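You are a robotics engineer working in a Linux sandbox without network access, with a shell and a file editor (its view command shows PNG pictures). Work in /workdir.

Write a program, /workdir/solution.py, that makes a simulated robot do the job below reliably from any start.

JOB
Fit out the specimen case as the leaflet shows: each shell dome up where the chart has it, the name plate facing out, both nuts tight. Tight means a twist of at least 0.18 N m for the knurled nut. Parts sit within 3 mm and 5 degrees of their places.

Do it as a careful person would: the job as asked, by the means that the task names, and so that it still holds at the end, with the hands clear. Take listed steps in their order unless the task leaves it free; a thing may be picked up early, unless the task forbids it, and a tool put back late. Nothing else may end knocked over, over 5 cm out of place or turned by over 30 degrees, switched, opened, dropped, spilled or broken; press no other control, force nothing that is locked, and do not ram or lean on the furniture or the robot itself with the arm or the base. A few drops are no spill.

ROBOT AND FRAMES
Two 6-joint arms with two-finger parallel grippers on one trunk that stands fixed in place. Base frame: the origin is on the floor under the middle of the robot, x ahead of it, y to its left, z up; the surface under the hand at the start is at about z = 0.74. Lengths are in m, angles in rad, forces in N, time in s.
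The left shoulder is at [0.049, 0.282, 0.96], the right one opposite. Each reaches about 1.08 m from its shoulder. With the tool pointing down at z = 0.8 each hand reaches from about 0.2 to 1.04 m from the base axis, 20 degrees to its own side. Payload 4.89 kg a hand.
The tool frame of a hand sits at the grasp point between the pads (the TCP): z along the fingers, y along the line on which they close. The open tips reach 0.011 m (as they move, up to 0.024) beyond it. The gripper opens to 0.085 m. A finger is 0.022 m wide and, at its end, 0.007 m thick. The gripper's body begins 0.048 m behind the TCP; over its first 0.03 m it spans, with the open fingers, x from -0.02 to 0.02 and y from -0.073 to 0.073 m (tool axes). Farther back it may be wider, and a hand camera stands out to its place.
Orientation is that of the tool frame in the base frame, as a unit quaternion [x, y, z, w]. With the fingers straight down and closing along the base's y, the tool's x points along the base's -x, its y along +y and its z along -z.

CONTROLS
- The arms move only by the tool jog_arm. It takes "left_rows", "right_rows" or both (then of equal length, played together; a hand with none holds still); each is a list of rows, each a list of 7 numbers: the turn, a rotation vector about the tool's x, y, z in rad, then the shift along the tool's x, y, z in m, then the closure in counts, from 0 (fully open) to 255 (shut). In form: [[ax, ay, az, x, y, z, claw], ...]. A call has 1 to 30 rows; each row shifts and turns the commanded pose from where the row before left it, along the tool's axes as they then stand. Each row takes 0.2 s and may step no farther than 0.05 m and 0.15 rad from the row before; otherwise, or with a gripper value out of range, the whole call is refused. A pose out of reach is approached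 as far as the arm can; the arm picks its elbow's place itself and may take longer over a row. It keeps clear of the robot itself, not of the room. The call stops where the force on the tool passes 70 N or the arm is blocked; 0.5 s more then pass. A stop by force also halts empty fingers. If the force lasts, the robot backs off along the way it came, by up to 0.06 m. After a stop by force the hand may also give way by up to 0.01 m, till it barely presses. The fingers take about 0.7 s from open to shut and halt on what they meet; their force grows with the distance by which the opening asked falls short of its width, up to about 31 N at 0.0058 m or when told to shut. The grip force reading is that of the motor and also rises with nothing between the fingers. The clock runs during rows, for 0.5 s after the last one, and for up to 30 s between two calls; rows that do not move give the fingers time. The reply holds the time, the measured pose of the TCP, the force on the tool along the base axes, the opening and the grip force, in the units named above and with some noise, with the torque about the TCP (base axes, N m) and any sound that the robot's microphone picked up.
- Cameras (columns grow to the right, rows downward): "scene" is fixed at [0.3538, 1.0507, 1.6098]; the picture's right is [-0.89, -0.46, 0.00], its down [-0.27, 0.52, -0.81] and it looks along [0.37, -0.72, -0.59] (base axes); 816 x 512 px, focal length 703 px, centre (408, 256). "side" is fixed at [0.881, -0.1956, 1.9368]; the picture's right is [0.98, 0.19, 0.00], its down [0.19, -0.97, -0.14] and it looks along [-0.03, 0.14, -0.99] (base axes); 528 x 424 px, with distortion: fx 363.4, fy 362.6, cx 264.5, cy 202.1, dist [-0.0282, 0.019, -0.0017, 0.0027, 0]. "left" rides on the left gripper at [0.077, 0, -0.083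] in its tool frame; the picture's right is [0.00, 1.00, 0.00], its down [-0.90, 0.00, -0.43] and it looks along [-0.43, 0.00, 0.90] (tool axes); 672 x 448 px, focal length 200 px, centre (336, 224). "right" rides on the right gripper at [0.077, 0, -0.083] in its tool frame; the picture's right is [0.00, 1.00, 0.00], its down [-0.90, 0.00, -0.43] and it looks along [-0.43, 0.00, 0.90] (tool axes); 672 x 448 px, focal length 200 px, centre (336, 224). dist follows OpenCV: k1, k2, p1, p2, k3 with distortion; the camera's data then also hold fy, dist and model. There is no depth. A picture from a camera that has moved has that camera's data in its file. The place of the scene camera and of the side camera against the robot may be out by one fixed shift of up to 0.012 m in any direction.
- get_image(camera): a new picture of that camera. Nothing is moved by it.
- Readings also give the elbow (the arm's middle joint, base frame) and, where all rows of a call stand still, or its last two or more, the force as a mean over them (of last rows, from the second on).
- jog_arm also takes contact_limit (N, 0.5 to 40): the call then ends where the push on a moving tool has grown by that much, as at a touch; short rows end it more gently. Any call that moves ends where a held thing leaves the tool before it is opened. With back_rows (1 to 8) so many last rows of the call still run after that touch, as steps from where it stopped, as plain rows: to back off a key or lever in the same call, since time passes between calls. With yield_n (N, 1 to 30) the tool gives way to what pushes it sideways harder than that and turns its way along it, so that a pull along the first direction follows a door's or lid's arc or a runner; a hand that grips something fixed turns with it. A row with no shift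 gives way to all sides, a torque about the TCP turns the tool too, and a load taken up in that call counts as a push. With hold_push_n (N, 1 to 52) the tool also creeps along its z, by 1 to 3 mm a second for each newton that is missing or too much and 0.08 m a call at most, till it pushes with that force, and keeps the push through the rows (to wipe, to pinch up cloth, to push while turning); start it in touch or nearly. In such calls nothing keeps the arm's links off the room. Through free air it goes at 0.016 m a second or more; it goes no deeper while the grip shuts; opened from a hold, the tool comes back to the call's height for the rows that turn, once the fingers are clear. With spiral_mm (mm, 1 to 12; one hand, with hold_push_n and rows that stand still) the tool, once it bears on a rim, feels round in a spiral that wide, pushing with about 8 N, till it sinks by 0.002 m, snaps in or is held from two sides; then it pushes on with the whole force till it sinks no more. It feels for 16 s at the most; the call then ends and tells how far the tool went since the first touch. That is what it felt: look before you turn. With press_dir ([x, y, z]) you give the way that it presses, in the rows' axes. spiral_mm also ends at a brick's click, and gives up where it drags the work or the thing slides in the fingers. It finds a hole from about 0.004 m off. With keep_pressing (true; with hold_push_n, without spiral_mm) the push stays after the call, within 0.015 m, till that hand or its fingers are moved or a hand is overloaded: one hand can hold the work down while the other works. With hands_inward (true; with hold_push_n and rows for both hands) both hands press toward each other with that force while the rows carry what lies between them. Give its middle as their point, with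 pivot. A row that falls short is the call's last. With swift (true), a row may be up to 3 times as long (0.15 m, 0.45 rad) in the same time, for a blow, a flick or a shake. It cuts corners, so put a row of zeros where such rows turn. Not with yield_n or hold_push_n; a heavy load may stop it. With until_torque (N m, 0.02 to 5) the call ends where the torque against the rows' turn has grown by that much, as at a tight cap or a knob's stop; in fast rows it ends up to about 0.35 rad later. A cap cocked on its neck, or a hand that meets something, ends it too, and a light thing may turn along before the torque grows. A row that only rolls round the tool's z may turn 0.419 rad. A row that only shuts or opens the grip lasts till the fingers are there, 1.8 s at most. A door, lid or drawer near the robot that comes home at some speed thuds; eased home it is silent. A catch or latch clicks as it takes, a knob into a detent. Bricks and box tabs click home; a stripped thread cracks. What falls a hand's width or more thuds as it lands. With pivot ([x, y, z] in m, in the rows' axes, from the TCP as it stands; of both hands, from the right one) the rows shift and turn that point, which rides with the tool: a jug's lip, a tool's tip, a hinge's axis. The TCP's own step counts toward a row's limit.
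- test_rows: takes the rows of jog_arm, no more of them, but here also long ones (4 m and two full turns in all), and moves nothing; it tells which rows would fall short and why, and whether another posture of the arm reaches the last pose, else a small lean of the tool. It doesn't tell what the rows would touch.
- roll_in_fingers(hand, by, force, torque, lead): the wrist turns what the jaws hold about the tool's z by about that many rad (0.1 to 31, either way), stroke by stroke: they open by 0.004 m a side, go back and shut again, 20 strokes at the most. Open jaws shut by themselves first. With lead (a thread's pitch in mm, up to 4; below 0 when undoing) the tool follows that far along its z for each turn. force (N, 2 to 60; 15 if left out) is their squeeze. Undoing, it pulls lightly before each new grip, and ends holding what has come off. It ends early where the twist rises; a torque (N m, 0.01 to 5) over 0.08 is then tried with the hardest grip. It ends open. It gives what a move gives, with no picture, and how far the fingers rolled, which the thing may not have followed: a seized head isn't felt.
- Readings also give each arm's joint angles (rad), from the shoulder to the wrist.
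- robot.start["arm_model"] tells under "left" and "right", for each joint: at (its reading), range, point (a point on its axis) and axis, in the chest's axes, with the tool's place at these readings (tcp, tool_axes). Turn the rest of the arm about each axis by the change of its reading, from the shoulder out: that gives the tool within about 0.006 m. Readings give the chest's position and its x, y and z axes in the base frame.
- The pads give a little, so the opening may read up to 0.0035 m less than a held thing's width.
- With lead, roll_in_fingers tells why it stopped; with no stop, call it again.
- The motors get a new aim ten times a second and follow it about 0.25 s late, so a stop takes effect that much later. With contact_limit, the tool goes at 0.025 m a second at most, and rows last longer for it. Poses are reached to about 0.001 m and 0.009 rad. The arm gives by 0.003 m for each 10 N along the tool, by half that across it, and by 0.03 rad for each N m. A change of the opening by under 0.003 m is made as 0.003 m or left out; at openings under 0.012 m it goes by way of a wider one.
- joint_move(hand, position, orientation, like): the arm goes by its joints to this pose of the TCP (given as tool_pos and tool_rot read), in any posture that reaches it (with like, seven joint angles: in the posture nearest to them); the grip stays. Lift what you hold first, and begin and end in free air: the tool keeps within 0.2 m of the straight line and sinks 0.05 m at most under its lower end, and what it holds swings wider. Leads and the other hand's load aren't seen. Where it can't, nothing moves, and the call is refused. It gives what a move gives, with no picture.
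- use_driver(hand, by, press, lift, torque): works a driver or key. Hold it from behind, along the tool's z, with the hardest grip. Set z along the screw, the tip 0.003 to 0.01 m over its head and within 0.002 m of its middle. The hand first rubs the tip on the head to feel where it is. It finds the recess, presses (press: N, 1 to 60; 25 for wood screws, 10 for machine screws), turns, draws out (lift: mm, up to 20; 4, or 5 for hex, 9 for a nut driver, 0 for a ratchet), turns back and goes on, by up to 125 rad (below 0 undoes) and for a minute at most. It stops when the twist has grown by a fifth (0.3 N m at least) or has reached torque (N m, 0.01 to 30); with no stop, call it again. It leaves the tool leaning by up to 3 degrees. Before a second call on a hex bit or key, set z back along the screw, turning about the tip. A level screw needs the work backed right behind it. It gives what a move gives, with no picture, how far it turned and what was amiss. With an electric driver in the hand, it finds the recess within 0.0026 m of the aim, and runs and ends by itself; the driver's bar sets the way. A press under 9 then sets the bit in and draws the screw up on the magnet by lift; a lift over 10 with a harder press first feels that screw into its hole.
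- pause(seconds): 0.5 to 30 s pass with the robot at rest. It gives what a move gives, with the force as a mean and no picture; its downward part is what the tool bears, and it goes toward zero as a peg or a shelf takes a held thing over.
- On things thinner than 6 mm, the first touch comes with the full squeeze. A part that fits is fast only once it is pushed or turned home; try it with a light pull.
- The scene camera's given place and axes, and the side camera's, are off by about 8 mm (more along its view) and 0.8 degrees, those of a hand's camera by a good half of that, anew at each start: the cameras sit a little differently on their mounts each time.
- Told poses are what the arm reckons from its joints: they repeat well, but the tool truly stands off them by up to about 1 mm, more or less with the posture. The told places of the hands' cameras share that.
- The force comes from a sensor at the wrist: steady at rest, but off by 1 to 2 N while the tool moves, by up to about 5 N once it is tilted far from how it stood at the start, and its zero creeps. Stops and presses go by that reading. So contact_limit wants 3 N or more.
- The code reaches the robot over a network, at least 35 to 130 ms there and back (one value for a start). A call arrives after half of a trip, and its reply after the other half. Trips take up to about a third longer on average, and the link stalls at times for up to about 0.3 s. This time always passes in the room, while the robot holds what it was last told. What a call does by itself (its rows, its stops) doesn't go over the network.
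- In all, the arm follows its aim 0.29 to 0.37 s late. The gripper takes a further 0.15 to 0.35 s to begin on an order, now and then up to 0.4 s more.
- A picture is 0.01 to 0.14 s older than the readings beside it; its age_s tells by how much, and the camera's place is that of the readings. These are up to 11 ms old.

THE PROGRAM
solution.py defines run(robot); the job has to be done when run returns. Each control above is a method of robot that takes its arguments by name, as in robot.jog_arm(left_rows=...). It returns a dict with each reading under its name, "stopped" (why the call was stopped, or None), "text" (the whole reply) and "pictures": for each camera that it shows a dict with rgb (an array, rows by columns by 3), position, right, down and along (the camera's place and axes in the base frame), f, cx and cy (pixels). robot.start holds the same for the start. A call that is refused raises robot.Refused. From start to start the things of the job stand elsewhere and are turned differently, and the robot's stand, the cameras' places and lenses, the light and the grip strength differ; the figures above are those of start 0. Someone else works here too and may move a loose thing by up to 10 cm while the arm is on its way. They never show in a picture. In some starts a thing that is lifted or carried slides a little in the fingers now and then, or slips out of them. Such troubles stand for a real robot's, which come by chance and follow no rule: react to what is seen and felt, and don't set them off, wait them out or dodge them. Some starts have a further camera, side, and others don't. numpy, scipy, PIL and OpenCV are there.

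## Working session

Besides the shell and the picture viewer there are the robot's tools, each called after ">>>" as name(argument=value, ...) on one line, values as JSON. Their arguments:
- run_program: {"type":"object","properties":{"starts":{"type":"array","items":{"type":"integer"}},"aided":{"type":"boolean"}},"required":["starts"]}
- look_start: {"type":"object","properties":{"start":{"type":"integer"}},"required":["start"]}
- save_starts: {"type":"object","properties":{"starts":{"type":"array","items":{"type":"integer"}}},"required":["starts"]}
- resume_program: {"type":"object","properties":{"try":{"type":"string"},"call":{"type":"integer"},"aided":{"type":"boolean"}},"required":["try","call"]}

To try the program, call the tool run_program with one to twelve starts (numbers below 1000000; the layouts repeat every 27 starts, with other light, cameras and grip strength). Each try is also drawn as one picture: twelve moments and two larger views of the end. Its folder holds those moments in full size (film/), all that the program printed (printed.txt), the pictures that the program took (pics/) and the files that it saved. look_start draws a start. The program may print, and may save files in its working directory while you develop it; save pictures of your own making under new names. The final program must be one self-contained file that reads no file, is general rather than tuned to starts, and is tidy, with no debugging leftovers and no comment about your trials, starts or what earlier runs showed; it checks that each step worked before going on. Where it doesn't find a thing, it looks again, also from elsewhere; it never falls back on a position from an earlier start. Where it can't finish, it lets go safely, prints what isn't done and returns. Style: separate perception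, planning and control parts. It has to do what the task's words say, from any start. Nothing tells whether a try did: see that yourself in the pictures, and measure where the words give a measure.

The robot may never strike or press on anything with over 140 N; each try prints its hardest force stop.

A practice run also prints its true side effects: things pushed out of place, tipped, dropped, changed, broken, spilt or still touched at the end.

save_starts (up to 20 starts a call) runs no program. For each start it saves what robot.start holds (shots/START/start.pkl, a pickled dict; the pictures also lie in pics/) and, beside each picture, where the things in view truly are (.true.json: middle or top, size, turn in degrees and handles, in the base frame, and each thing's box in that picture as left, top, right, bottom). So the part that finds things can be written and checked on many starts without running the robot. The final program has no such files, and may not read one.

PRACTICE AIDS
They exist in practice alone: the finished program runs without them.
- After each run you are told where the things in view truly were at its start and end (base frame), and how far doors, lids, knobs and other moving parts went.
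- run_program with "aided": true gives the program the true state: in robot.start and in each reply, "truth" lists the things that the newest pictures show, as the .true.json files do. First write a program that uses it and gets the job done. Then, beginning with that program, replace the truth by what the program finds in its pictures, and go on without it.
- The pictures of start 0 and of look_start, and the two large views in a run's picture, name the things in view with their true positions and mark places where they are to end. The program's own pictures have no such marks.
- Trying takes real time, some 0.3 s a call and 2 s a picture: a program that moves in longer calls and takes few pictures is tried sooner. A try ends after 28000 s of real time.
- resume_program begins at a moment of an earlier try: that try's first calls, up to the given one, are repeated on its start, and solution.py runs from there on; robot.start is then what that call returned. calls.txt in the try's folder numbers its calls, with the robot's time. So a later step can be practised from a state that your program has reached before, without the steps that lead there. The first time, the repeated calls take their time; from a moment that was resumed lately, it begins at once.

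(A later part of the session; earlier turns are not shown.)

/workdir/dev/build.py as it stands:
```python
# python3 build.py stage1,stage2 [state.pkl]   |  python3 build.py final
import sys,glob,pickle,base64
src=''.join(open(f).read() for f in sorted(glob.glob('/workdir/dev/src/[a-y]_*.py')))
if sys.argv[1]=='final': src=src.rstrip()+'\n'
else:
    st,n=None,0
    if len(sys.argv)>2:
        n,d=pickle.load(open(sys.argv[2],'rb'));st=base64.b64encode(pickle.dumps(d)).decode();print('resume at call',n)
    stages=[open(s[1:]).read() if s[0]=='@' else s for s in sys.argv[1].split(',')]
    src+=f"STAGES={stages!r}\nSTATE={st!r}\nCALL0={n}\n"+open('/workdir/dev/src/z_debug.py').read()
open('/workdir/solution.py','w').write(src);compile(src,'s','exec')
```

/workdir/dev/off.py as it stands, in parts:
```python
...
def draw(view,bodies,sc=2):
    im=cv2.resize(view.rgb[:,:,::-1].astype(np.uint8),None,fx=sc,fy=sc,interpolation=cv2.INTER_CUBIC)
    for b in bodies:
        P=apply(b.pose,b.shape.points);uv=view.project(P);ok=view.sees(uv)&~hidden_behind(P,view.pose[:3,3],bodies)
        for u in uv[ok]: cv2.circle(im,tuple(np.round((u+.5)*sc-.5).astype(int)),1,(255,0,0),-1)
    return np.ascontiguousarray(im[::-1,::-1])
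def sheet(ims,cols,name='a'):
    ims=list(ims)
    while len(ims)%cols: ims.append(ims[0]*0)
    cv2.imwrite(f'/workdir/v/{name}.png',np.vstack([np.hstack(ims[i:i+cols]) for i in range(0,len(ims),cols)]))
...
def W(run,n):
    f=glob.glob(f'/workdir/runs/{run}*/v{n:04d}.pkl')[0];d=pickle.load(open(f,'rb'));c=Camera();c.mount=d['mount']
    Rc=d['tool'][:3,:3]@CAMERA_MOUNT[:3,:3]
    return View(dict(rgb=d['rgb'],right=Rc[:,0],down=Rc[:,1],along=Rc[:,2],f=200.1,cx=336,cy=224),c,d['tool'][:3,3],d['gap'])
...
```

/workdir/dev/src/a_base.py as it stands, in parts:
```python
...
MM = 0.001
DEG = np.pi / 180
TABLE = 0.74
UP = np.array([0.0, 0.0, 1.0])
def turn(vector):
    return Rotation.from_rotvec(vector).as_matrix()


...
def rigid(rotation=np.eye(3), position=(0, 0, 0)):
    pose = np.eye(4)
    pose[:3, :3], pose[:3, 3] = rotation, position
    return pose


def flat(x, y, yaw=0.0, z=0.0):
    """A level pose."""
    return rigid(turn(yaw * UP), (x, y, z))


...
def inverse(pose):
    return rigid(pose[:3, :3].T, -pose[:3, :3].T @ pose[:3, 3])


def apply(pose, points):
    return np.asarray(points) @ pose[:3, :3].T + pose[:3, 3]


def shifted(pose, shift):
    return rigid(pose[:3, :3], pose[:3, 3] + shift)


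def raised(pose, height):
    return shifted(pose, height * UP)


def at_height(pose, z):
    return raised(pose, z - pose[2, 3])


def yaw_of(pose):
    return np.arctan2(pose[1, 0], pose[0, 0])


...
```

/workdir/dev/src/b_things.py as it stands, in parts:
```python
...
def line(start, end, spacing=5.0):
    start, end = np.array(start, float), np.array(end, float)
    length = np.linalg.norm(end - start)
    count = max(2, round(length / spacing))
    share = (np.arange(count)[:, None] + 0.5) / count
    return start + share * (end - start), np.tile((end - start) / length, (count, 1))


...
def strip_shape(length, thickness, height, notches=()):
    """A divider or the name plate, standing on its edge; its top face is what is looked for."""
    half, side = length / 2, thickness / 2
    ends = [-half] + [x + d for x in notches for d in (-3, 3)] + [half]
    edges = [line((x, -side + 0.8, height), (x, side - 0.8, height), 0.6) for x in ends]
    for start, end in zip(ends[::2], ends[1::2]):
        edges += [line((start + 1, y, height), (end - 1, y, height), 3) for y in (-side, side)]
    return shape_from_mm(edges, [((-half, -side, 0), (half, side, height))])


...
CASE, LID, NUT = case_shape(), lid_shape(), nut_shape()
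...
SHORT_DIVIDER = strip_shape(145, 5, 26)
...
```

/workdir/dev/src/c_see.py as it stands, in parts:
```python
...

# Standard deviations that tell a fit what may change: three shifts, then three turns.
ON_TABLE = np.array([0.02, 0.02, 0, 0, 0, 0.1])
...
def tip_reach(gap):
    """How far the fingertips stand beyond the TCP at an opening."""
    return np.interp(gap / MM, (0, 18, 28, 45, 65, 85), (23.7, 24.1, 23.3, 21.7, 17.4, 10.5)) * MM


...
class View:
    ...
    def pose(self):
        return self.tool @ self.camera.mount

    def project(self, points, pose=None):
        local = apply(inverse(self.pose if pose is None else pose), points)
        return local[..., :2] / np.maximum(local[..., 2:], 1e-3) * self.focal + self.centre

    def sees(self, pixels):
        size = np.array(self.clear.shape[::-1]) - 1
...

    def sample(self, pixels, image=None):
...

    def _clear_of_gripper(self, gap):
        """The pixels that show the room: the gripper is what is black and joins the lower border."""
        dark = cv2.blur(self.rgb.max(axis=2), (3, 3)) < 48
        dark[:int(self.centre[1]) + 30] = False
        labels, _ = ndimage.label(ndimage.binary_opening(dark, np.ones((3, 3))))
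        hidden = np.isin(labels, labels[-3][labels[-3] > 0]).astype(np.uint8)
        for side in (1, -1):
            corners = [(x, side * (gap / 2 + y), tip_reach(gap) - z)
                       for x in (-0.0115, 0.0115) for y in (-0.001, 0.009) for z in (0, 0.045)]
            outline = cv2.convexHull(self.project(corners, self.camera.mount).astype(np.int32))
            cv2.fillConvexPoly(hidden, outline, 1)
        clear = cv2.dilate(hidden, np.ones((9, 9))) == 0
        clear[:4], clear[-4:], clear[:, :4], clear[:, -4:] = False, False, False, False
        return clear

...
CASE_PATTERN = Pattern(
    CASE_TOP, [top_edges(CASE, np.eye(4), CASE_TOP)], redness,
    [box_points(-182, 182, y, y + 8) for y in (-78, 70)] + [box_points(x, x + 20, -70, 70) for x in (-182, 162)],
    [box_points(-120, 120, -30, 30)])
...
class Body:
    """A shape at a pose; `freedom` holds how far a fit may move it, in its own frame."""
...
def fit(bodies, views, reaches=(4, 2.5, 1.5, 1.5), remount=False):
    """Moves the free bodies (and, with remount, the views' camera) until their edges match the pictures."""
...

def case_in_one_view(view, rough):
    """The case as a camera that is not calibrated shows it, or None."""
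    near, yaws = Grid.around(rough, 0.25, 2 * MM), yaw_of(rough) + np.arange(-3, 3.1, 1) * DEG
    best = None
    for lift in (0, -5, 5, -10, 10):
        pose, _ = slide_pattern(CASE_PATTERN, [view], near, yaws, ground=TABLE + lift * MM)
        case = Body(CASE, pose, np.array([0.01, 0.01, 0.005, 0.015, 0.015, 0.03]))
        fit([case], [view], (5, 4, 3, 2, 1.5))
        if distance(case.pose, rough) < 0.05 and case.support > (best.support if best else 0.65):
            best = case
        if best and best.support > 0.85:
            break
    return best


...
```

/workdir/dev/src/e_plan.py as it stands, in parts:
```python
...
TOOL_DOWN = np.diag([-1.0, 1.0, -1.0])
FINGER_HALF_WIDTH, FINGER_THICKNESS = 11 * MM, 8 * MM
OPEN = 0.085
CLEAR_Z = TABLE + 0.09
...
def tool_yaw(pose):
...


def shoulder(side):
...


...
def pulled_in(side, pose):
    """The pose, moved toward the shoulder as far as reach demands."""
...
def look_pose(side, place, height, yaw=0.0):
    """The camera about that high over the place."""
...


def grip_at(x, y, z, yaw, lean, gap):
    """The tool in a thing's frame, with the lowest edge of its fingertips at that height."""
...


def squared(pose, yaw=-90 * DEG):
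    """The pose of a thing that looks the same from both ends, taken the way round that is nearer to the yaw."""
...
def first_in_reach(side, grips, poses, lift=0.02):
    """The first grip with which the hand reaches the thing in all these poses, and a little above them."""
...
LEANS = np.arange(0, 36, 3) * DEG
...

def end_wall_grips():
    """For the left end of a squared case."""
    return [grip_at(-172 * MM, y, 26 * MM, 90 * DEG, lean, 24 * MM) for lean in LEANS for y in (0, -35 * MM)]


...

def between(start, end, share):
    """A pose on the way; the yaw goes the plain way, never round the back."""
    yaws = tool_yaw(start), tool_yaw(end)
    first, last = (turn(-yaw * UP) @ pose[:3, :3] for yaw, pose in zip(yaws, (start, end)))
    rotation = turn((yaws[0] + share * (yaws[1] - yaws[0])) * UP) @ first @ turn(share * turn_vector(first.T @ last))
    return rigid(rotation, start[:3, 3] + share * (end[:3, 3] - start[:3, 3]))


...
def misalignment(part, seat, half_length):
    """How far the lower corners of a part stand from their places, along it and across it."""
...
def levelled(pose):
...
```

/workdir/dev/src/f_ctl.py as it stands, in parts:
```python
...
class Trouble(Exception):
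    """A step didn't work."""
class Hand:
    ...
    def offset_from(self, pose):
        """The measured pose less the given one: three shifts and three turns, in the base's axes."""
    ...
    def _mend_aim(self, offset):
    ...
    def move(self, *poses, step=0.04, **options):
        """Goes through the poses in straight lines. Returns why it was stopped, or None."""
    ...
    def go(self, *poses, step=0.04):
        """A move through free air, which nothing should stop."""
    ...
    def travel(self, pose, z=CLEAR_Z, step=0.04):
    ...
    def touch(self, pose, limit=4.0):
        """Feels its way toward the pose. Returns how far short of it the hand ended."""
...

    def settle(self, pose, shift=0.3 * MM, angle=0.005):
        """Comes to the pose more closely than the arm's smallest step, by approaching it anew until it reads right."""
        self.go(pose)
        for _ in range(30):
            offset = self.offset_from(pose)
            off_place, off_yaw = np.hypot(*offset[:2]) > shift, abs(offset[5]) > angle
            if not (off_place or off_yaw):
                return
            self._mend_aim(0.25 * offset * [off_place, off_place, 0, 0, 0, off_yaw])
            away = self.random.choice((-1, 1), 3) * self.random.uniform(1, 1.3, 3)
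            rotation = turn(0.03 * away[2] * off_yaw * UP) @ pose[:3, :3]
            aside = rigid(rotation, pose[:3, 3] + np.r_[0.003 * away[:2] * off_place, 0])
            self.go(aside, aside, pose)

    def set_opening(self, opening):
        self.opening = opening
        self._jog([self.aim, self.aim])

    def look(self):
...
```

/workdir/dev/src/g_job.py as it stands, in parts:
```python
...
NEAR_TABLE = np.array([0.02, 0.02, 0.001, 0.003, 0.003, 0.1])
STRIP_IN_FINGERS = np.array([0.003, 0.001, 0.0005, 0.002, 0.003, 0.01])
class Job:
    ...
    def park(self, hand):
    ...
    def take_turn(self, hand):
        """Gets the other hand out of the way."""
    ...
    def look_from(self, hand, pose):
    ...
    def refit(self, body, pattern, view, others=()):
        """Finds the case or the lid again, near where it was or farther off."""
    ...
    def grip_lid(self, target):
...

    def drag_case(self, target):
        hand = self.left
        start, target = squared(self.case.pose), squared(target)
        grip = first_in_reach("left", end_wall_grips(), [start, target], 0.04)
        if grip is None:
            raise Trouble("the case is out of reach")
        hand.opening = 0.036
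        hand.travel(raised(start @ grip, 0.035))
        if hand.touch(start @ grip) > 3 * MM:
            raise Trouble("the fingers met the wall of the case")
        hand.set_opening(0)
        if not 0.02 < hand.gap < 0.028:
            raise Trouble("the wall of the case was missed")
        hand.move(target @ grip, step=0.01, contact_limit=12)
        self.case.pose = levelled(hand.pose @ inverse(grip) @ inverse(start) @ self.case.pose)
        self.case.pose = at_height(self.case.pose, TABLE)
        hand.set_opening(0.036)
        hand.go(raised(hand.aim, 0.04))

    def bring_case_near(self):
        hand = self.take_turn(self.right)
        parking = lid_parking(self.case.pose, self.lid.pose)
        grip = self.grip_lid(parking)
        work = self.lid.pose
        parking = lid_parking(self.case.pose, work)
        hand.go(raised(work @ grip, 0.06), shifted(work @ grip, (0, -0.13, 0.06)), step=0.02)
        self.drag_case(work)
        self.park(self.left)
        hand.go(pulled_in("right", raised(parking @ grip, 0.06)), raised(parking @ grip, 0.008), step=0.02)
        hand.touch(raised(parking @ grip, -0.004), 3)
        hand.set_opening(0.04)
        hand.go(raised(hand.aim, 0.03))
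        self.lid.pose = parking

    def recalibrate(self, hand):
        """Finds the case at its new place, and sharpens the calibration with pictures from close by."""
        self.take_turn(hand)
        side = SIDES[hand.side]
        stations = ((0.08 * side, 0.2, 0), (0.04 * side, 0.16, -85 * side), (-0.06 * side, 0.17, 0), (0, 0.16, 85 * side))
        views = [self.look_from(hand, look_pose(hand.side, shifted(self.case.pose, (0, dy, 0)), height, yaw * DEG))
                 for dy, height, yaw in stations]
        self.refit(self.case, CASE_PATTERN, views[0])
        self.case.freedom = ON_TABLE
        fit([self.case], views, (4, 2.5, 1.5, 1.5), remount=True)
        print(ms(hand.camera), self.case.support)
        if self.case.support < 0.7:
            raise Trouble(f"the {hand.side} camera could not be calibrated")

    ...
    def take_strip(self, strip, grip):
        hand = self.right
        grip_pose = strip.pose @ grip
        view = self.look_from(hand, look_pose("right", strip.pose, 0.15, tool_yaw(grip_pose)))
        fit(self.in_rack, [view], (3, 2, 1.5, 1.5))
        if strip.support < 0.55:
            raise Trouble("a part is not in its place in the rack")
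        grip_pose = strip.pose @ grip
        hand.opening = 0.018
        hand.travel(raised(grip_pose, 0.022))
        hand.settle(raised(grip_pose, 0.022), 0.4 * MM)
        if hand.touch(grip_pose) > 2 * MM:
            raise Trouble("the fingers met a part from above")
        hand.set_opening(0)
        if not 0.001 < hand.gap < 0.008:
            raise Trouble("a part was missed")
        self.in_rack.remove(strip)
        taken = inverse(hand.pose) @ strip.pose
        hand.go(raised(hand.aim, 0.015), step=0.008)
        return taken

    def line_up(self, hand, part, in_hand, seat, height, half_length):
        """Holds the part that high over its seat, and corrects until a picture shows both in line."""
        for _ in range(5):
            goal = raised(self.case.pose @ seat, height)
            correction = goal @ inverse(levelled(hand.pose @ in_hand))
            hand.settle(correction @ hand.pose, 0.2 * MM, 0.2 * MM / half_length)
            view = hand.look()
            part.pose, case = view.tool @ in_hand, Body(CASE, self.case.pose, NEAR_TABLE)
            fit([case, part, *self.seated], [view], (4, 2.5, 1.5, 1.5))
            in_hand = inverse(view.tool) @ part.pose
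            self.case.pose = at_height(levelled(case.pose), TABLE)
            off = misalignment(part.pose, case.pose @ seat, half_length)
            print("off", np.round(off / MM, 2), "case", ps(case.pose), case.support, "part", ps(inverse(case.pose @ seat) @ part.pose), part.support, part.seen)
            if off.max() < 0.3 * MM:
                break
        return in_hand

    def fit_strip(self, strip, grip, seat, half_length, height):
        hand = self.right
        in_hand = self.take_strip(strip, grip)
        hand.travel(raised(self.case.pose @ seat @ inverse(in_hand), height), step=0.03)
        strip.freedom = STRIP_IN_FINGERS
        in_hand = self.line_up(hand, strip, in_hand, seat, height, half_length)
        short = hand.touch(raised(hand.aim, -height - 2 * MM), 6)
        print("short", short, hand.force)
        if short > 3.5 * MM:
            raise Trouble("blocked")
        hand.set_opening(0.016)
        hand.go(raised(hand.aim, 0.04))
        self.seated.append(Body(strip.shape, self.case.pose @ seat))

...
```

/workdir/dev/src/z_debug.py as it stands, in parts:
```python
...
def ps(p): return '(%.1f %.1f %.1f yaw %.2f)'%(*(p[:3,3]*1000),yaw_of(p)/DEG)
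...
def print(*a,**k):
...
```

```bash
cd /workdir/dev && python3 - <<'EOF'
import re
def sub(f,a,b):
    s=open('src/'+f).read();assert a in s,(f,a);open('src/'+f,'w').write(s.replace(a,b))
def cut(f,a,b,new):
    s=open('src/'+f).read();i=s.index(a);j=s.index(b,i) if b else len(s);open('src/'+f,'w').write(s[:i]+new+s[j:])
cut('f_ctl.py','    def settle(','    def set_opening','''    def settle(self, pose, shift=0.3 * MM, angle=0.005):
        """Comes closer to the pose than the arm's smallest step, by approaching anew in each way that reads off."""
        outward = np.r_[pose[:2, 3] - shoulder(self.side)[:2], 0]
        outward /= np.linalg.norm(outward)
        ways = np.array([[*outward, 0, 0, 0], [*np.cross(UP, outward), 0, 0, 0], [0, 0, 0, *UP]])
        self.go(pose)
        for attempt in range(24):
            errors = ways @ self.offset_from(pose)
            off = abs(errors) > np.array([shift, shift, angle]) * (1 + attempt / 24)
            if not off.any():
                return
            self._mend_aim(0.3 * (errors * off) @ ways)
            detour = self.random.uniform(1, 1.3, 3) * (-0.005, self.random.choice((-0.005, 0.005)), 0.05)
            detour = (detour * off * (1, 1, self.random.choice((-1, 1)))) @ ways
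            aside = rigid(turn(detour[3:]) @ pose[:3, :3], pose[:3, 3] + detour[:3])
            self.go(aside, aside, pose)

''')
sub('c_see.py','''        dark[:int(self.centre[1]) + 30] = False
''','''        tip_row = self.project((FINGER_HALF_WIDTH, 0, tip_reach(gap)), self.camera.mount)[1]
        dark[:int(tip_row)] = False
''')
sub('c_see.py','''# Standard deviations that tell''','''FINGER_HALF_WIDTH = 11 * MM

# Standard deviations that tell''')
sub('e_plan.py','FINGER_HALF_WIDTH, FINGER_THICKNESS = 11 * MM, 8 * MM\n','')
cut('e_plan.py','def end_wall_grips','def between','''def wall_grips():
    """For the near wall of a squared case, left of its middle."""
    return [grip_at(x * MM, -74 * MM, 22 * MM, 0, lean, 11 * MM) for lean in LEANS for x in (-52, -72)]


def lid_parking(case_start, case_now):
    """A place for the lid behind the case, on the ground that the case has left free."""
    start, now = squared(case_start), squared(case_now)
    corners = np.array([(x, -0.078, 0) for x in (-0.182, 0.182)])
    for share in np.arange(0.5, 1.001, 0.02):
        place = flat(*((1 - share) * now[:2, 3] + share * start[:2, 3]),
                     (1 - share) * yaw_of(now) + share * yaw_of(start), TABLE)
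        if apply(inverse(now) @ place, corners)[:, 1].min() > 0.1:
            break
    return place


''')
sub('b_things.py','''    edges = [line((x, -side + 0.8, height), (x, side - 0.8, height), 0.6) for x in ends]
''','''    edges = [line((x, -side + 0.8, height), (x, side - 0.8, height), 0.6) for x in ends]
    edges += [line((x, -side + 0.8, 0), (x, side - 0.8, 0), 1.2) for x in (-half, half)]
''')
sub('c_see.py','def case_in_one_view(','''def end_shift(view, strip, limit):
    """How far along its length a strip lies from its pose, judged by the end that points to the camera."""
    (start, _, _), (_, _, top) = strip.shape.boxes[0]
    step, inside, band = 0.25 * MM, 48, 8
    along = start + np.arange(-limit - band * step, limit + inside * step, step)
    points = np.stack([np.c_[along, np.full((len(along), 2), (y, top))] for y in (-MM, 0, MM)])
    pixels = view.project(apply(strip.pose, points))
    colours, seen = view.sample(pixels).mean(axis=0), view.sees(pixels).all(axis=0)
    best = (0.0, 0.0)
    for k in range(band, len(along) - inside):
        if seen[k - band:k + inside].all():
            body = colours[k + 4:k + inside]
            merit = (np.linalg.norm(colours[k:k + band].mean(axis=0) - colours[k - band:k].mean(axis=0))
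                     - 2 * np.linalg.norm(body - body.mean(axis=0), axis=1).max())
            best = max(best, (merit, along[k] - start))
    return best[1]


def case_in_one_view(''')
cut('g_job.py','    def drag_case(','    def recalibrate','''    def drag_case(self, target):
        hand = self.left
        start, target = squared(self.case.pose), squared(target)
        grip = first_in_reach("left", wall_grips(), [start, target], 0.03)
        if grip is None:
            raise Trouble("the case is out of reach")
        hand.opening = 0.03
        hand.travel(raised(start @ grip, 0.03))
        if hand.touch(start @ grip) > 3 * MM:
            raise Trouble("the fingers met the wall of the case")
        hand.set_opening(0)
        if not 0.007 < hand.gap < 0.015:
            raise Trouble("the wall of the case was missed")
        hand.move(target @ grip, step=0.01, contact_limit=12)
        self.case.pose = at_height(levelled(hand.pose @ inverse(grip) @ inverse(start) @ self.case.pose), TABLE)
        hand.set_opening(0.03)
        hand.go(raised(hand.aim, 0.04))
        self.refit(self.case, CASE_PATTERN,
                   self.look_from(hand, look_pose("left", shifted(self.case.pose, (0, 0.1, 0)), 0.2)))

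    def bring_case_near(self):
        hand = self.take_turn(self.right)
        grip = self.grip_lid(self.case.pose)
        work = self.lid.pose
        hand.go(raised(work @ grip, 0.06), shifted(work @ grip, (0.02, -0.22, 0.06)), step=0.02)
        self.drag_case(work)
        self.park(self.left)
        parking = lid_parking(self.case_start, self.case.pose)
        print("work", ps(work), "case", ps(self.case.pose), "parking", ps(parking))
        hand.go(pulled_in("right", raised(parking @ grip, 0.06)), raised(parking @ grip, 0.008), step=0.02)
        hand.touch(raised(parking @ grip, -0.004), 3)
        hand.set_opening(0.04)
        hand.go(raised(hand.aim, 0.03))
        self.lid.pose = parking

''')
sub('g_job.py','''        view = self.look_from(hand, look_pose("right", strip.pose, 0.15, tool_yaw(grip_pose)))
''','''        view = self.look_from(hand, look_pose("right", strip.pose @ flat(-0.03, 0), 0.175, tool_yaw(grip_pose)))
''')
cut('g_job.py','    def line_up(','    def fit_strip','''    def line_up(self, hand, part, in_hand, seat, height, half_length):
        """Holds the part that high over its seat, and corrects until a picture shows both in line."""
        for _ in range(5):
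            view = hand.look()
            part.pose, case = view.tool @ in_hand, Body(CASE, self.case.pose, NEAR_TABLE)
            if part.shape is SHORT_DIVIDER:
                part.pose = part.pose @ flat(end_shift(view, part, 10 * MM), 0)
            fit([case, part, *self.seated], [view], (4, 2.5, 1.5, 1.5))
            in_hand = inverse(view.tool) @ part.pose
            self.case.pose = at_height(levelled(case.pose), TABLE)
            off = misalignment(part.pose, case.pose @ seat, half_length)
            print("off", np.round(off / MM, 2), "case", ps(case.pose), round(case.support, 2), "part", ps(inverse(case.pose @ seat) @ part.pose), round(part.support, 2), part.seen, "grip", ps(inverse(in_hand)))
            if off.max() < 0.3 * MM:
                break
            error = levelled(inverse(case.pose @ seat) @ part.pose)
            goal = case.pose @ seat @ flat(0, 0, 0, height) @ inverse(error) @ inverse(case.pose @ seat)
            hand.settle(goal @ view.tool, 0.17 * MM, max(0.17 * MM / half_length, 0.0012))
        return in_hand

''')
sub('g_job.py','''        short = hand.touch(raised(hand.aim, -height - 2 * MM), 6)
        print("short", short, hand.force)
        if short > 3.5 * MM:''','''        short = hand.touch(raised(hand.aim, -height - 4 * MM), 6)
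        print("short", short, hand.force)
        if short > 7 * MM:''')
EOF
cat > x2.py <<'EOF'
c=squared(job.case.pose)
for yaw,gaps in((90,(46,43,40,37,34)),(0,(49,46,43,40))):
    for g in gaps:
        R.opening=g*MM;P=c@flat(0,-0.0355)@grip_at(0,0,0.008,yaw*DEG,0,g*MM)
        R.travel(raised(P,0.04));R.settle(raised(P,0.04),0.3*MM);s=R.touch(raised(P,-0.003),3)
        print('yaw',yaw,'gap',g,R.gap,'tips above floor',round((s-0.003)*1000,1),R.force);R.go(raised(P,0.04))
EOF
python3 build.py bring_case_near,recal,fit_long,fit_shorts,@x2.py ../runs/011_start0/state_survey.pkl
```

```text
resume at call 20
```

>>> resume_program(try="011_start0", call=20)

```text
start 0: the program ran to its end; ended at 299 s after 167 calls; force stops 0; side effects: sc short0 is still touched; picture: runs/015_start0/film.png
truly, at the start (base frame, m): specimen case middle [0.901, -0.05, 0.767], turned -90.0 degrees; long divider middle [0.812, -0.284, 0.761], turned -5.0 degrees; short divider middle [0.922, -0.4, 0.761], turned -95.0 degrees; short divider middle [0.88, -0.396, 0.761], turned -95.0 degrees; short divider middle [0.838, -0.392, 0.761], turned -95.0 degrees; short divider middle [0.796, -0.388, 0.761], turned -95.0 degrees; name plate middle [0.733, -0.382, 0.762], turned -95.0 degrees; fan scallop middle [0.645, 0.409, 0.746], turned -157.0 degrees; young paua middle [0.854, 0.272, 0.747], turned -160.0 degrees; rock mussel middle [0.808, 0.39, 0.747], turned 52.0 degrees; ribbed cockle middle [0.879, 0.18, 0.748], turned 41.0 degrees; sea urchin middle [0.781, 0.246, 0.75], turned 57.0 degrees; spotted cowrie middle [0.654, 0.238, 0.75], turned 173.0 degrees; turban snail middle [0.712, 0.423, 0.752], turned 104.0 degrees; violet snail middle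 [0.688, 0.299, 0.75], turned -143.0 degrees; cushion star middle [0.914, 0.395, 0.746], turned 99.0 degrees
truly, at the end (base frame, m): specimen case middle [0.695, -0.035, 0.767], turned -90.0 degrees; long divider middle [0.698, -0.035, 0.761], turned 90.0 degrees; short divider middle [0.698, -0.133, 0.787], turned 0.0 degrees; short divider middle [0.699, -0.068, 0.761], turned 0.0 degrees; short divider middle [0.698, -0.003, 0.761], turned 0.0 degrees; short divider middle [0.698, 0.063, 0.761], turned 0.0 degrees; name plate middle [0.733, -0.382, 0.762], turned -95.0 degrees; fan scallop middle [0.645, 0.409, 0.746], turned -157.0 degrees; young paua middle [0.854, 0.272, 0.747], turned -160.0 degrees; rock mussel middle [0.808, 0.39, 0.747], turned 52.0 degrees; ribbed cockle middle [0.879, 0.18, 0.748], turned 41.0 degrees; sea urchin middle [0.781, 0.246, 0.75], turned 57.0 degrees; spotted cowrie middle [0.654, 0.238, 0.75], turned 173.0 degrees; turban snail middle [0.712, 0.423, 0.752], turned 104.0 degrees; violet snail middle [0.688, 0.299, 0.75], turned -143.0 degrees; cushion star middle [0.914, 0.395, 0.746], turned 99.0 degrees
 yaw -179.89)
off [0.08 0.31] case (698.2 -36.4 740.0 yaw -89.90) 0.9 part (0.1 0.2 35.2 yaw 0.03) 0.94 120 grip (0.3 0.2 34.3 yaw -179.90)
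off [0.03 0.1 ] case (698.2 -36.3 740.1 yaw -89.91) 0.9 part (0.0 0.0 34.5 yaw 0.02) 0.95 119 grip (0.3 0.2 34.4 yaw -179.89)
short 0.0028959553961811807 [-0.1  0.1  0.9]
DONE fit_long call 83 case (698.2 -36.3 740.0 yaw -89.91)
off [2.09 0.09] case (698.2 -36.2 739.8 yaw -89.92) 0.84 part (-2.1 -0.0 36.0 yaw 0.04) 0.98 50 grip (20.1 0.2 32.6 yaw -179.90)
off [0.35 0.13] case (697.9 -36.0 739.8 yaw -89.90) 0.85 part (0.4 0.1 34.5 yaw -0.04) 1.0 50 grip (20.0 0.2 32.3 yaw -179.88)
off [0.18 0.18] case (698.0 -36.0 739.7 yaw -89.90) 0.85 part (-0.2 0.2 34.9 yaw -0.02) 0.98 50 grip (20.0 0.2 32.2 yaw -179.91)
short 0.005161287070729273 [0.  0.3 0.4]
off [2.14 0.35] case (698.1 -36.0 740.2 yaw -89.91) 0.88 part (-2.1 0.2 34.1 yaw 0.09) 0.96 50 grip (20.1 0.2 31.8 yaw -179.88)
off [0.08 0.08] case (698.2 -36.2 740.1 yaw -89.86) 0.86 part (-0.1 -0.1 35.3 yaw -0.01) 0.96 50 grip (20.0 0.2 31.4 yaw -179.89)
short 0.004340869036880478 [0.2 0.1 1. ]
off [1.7  0.83] case (697.7 -36.1 740.1 yaw -89.84) 0.87 part (-1.7 0.5 34.5 yaw 0.25) 0.96 50 grip (19.9 0.2 32.8 yaw -179.90)
off [0.62 0.23] case (697.9 -36.1 739.9 yaw -89.80) 0.83 part (0.6 -0.0 35.2 yaw 0.18) 0.96 50 grip (18.9 0.2 32.7 yaw -179.90)
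off [1.09 0.45] case (698.0 -36.0 739.9 yaw -89.84) 0.87 part (-1.1 -0.2 34.7 yaw 0.21) 0.94 50 grip (19.8 0.2 32.7 yaw -179.92)
off [0.18 0.25] case (698.0 -36.3 739.9 yaw -89.82) 0.85 part (0.2 0.0 34.7 yaw 0.18) 0.98 50 grip (19.9 0.2 32.7 yaw -179.91)
short 0.00404084117529408 [0.2 0.5 0.2]
off [0.87 0.4 ] case (697.7 -36.4 739.7 yaw -89.82) 0.86 part (-0.9 -0.3 36.2 yaw 0.11) 0.98 48 grip (18.8 0.1 31.5 yaw -179.93)
off [0.18 0.12] case (698.0 -36.3 739.6 yaw -89.77) 0.86 part (-0.2 -0.1 35.1 yaw -0.01) 1.0 48 grip (18.6 0.1 30.9 yaw -179.93)
short 0.028828171693360195 [ 0.1  0.2 -0.6]
Traceback (most recent call last):
  File "solution.py", line 1203, in run
    getattr(job,st)() if st.isidentifier() else exec(st,dict(globals(),job=job,R=job.right,L=job.left))
    ~~~~~~~~~~~~~~~^^
  File "solution.py", line 1153, in fit_shorts
    self.fit_strip(self.in_rack[0], grip_at(19 * MM, 0, 9 * MM, 0, 0, 5 * MM), seat, 0.0725, 0.035)
    ~~~~~~~~~~~~~~^^^^^^^^^^^^^^^^^^^^^^^^^^^^^^^^^^^^^^^^^^^^^^^^^^^^^^^^^^^^^^^^^^^^^^^^^^^^^^^^^
  File "solution.py", line 1141, in fit_strip
    raise Trouble("blocked")
<run_path>.Trouble: blocked
```

```bash
cd /workdir/dev && grep -B1 "# off" ../runs/015_start0/log.txt | grep get_image | tr '\n' ' '; cat > t9.py <<'EOF'
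from off import *
import re
L=open('../runs/015_start0/log.txt').read().split('\n');ns=[int(L[i-1].split()[0]) for i,l in enumerate(L) if '# off' in l][-7:]
ims=[]
for n in ns:
    v=W('015',n);g=grip_at(19*MM,0,9*MM,0,0,5*MM);part=Body(SHORT_DIVIDER,v.tool@inverse(g),STRIP_IN_FINGERS)
    e=end_shift(v,part,0.01);part.pose=part.pose@flat(e,0);fit([part],[v]);print(n,e,ps(inverse(part.pose)@v.tool))
    im=draw(v,[part],8);u=v.project(apply(part.pose,(-.0725,0,.026)));x,y=int((672-u[0])*8),int((448-u[1])*8);ims.append(im[y-130:y+130,x-110:x+110])
    c=int(round(u[0]));r=int(u[1]);print(v.rgb[r-7:r+8,c-1:c+2,1].mean(1).round(),round(u[1]-r+7,1))
sheet(ims,7)
EOF
python3 t9.py
```

```text
70 get_image right 73 get_image right 80 get_image right 93 get_image right 102 get_image right 109 get_image right 124 get_image right 134 get_image right 146 get_image right 151 get_image right 155 get_image right 167 get_image right 183 get_image right 186 get_image right 134 -0.000999999999999987 (20.1 0.2 32.4 yaw -179.89)
[194. 193. 193. 194. 182. 141. 114. 141. 189. 202. 199. 201. 204. 204.
 204.] 7.5
146 1.3877787807814457e-17 (18.9 0.2 32.3 yaw -179.86)
[181. 182. 182. 181. 184. 188. 190. 195. 210. 215. 216. 213. 210. 211.
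 213.] 7.6
151 -0.00024999999999998634 (18.9 0.2 32.2 yaw -179.89)
[146. 136. 113. 107. 133. 165. 174. 180. 198. 204. 204. 204. 201. 201.
 202.] 7.6
155 -0.0007499999999999868 (19.8 0.2 32.1 yaw -179.90)
[126. 125. 125. 128. 128. 124. 120. 130. 162. 173. 175. 187. 195. 196.
 192.] 7.5
167 -0.0007499999999999868 (19.9 0.2 32.2 yaw -179.93)
[138. 136. 136. 127. 107. 105. 109. 133. 164. 173. 179. 196. 204. 205.
 204.] 7.4
183 -0.00024999999999998634 (18.9 0.2 32.0 yaw -179.92)
[131. 127. 124. 126. 141. 164. 171. 181. 205. 212. 213. 213. 212. 212.
 211.] 7.6
186 -0.00024999999999998634 (18.9 0.2 32.3 yaw -179.89)
[120. 123. 120. 116. 124. 153. 163. 170. 192. 201. 200. 199. 201. 200.
 201.] 7.7
```

View /workdir/v/a.png

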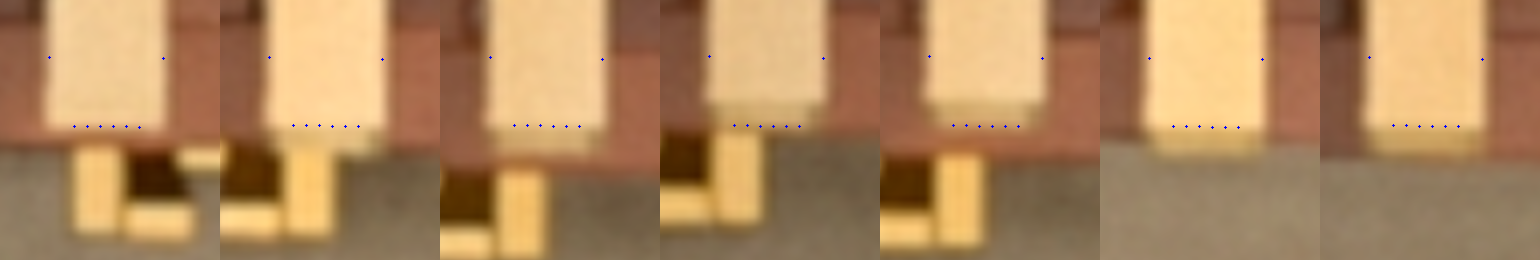

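```bash
cd /workdir; ls dev dev/src runs; wc -l dev/src/*.py
```

```text
dev:
an.py
ba.py
build.py
ef.py
g.py
lg.sh
lib0.py
m_case.py
m_lid.py
mont.py
off.py
rect.py
src
t1.py
t2.py
t3.py
t4.py
t5.py
t6.py
t7.py
t8.py
t9.py
x1.py
x2.py

dev/src:
a_base.py
b_things.py
c_see.py
d_shells.py
e_plan.py
f_ctl.py
g_job.py
z_debug.py

runs:
003_start5
004_start0
005_start0
006_start0
007_start0
008_start0
009_start0
010_start1
010_start2
010_start3
010_start4
010_start5
010_start6
010_start7
010_start8
010_start9
011_start0
012_start0
013_start0
014_start0
015_start0
   80 dev/src/a_base.py
  151 dev/src/b_things.py
  363 dev/src/c_see.py
  110 dev/src/d_shells.py
  129 dev/src/e_plan.py
   97 dev/src/f_ctl.py
  225 dev/src/g_job.py
   49 dev/src/z_debug.py
 1204 total
```

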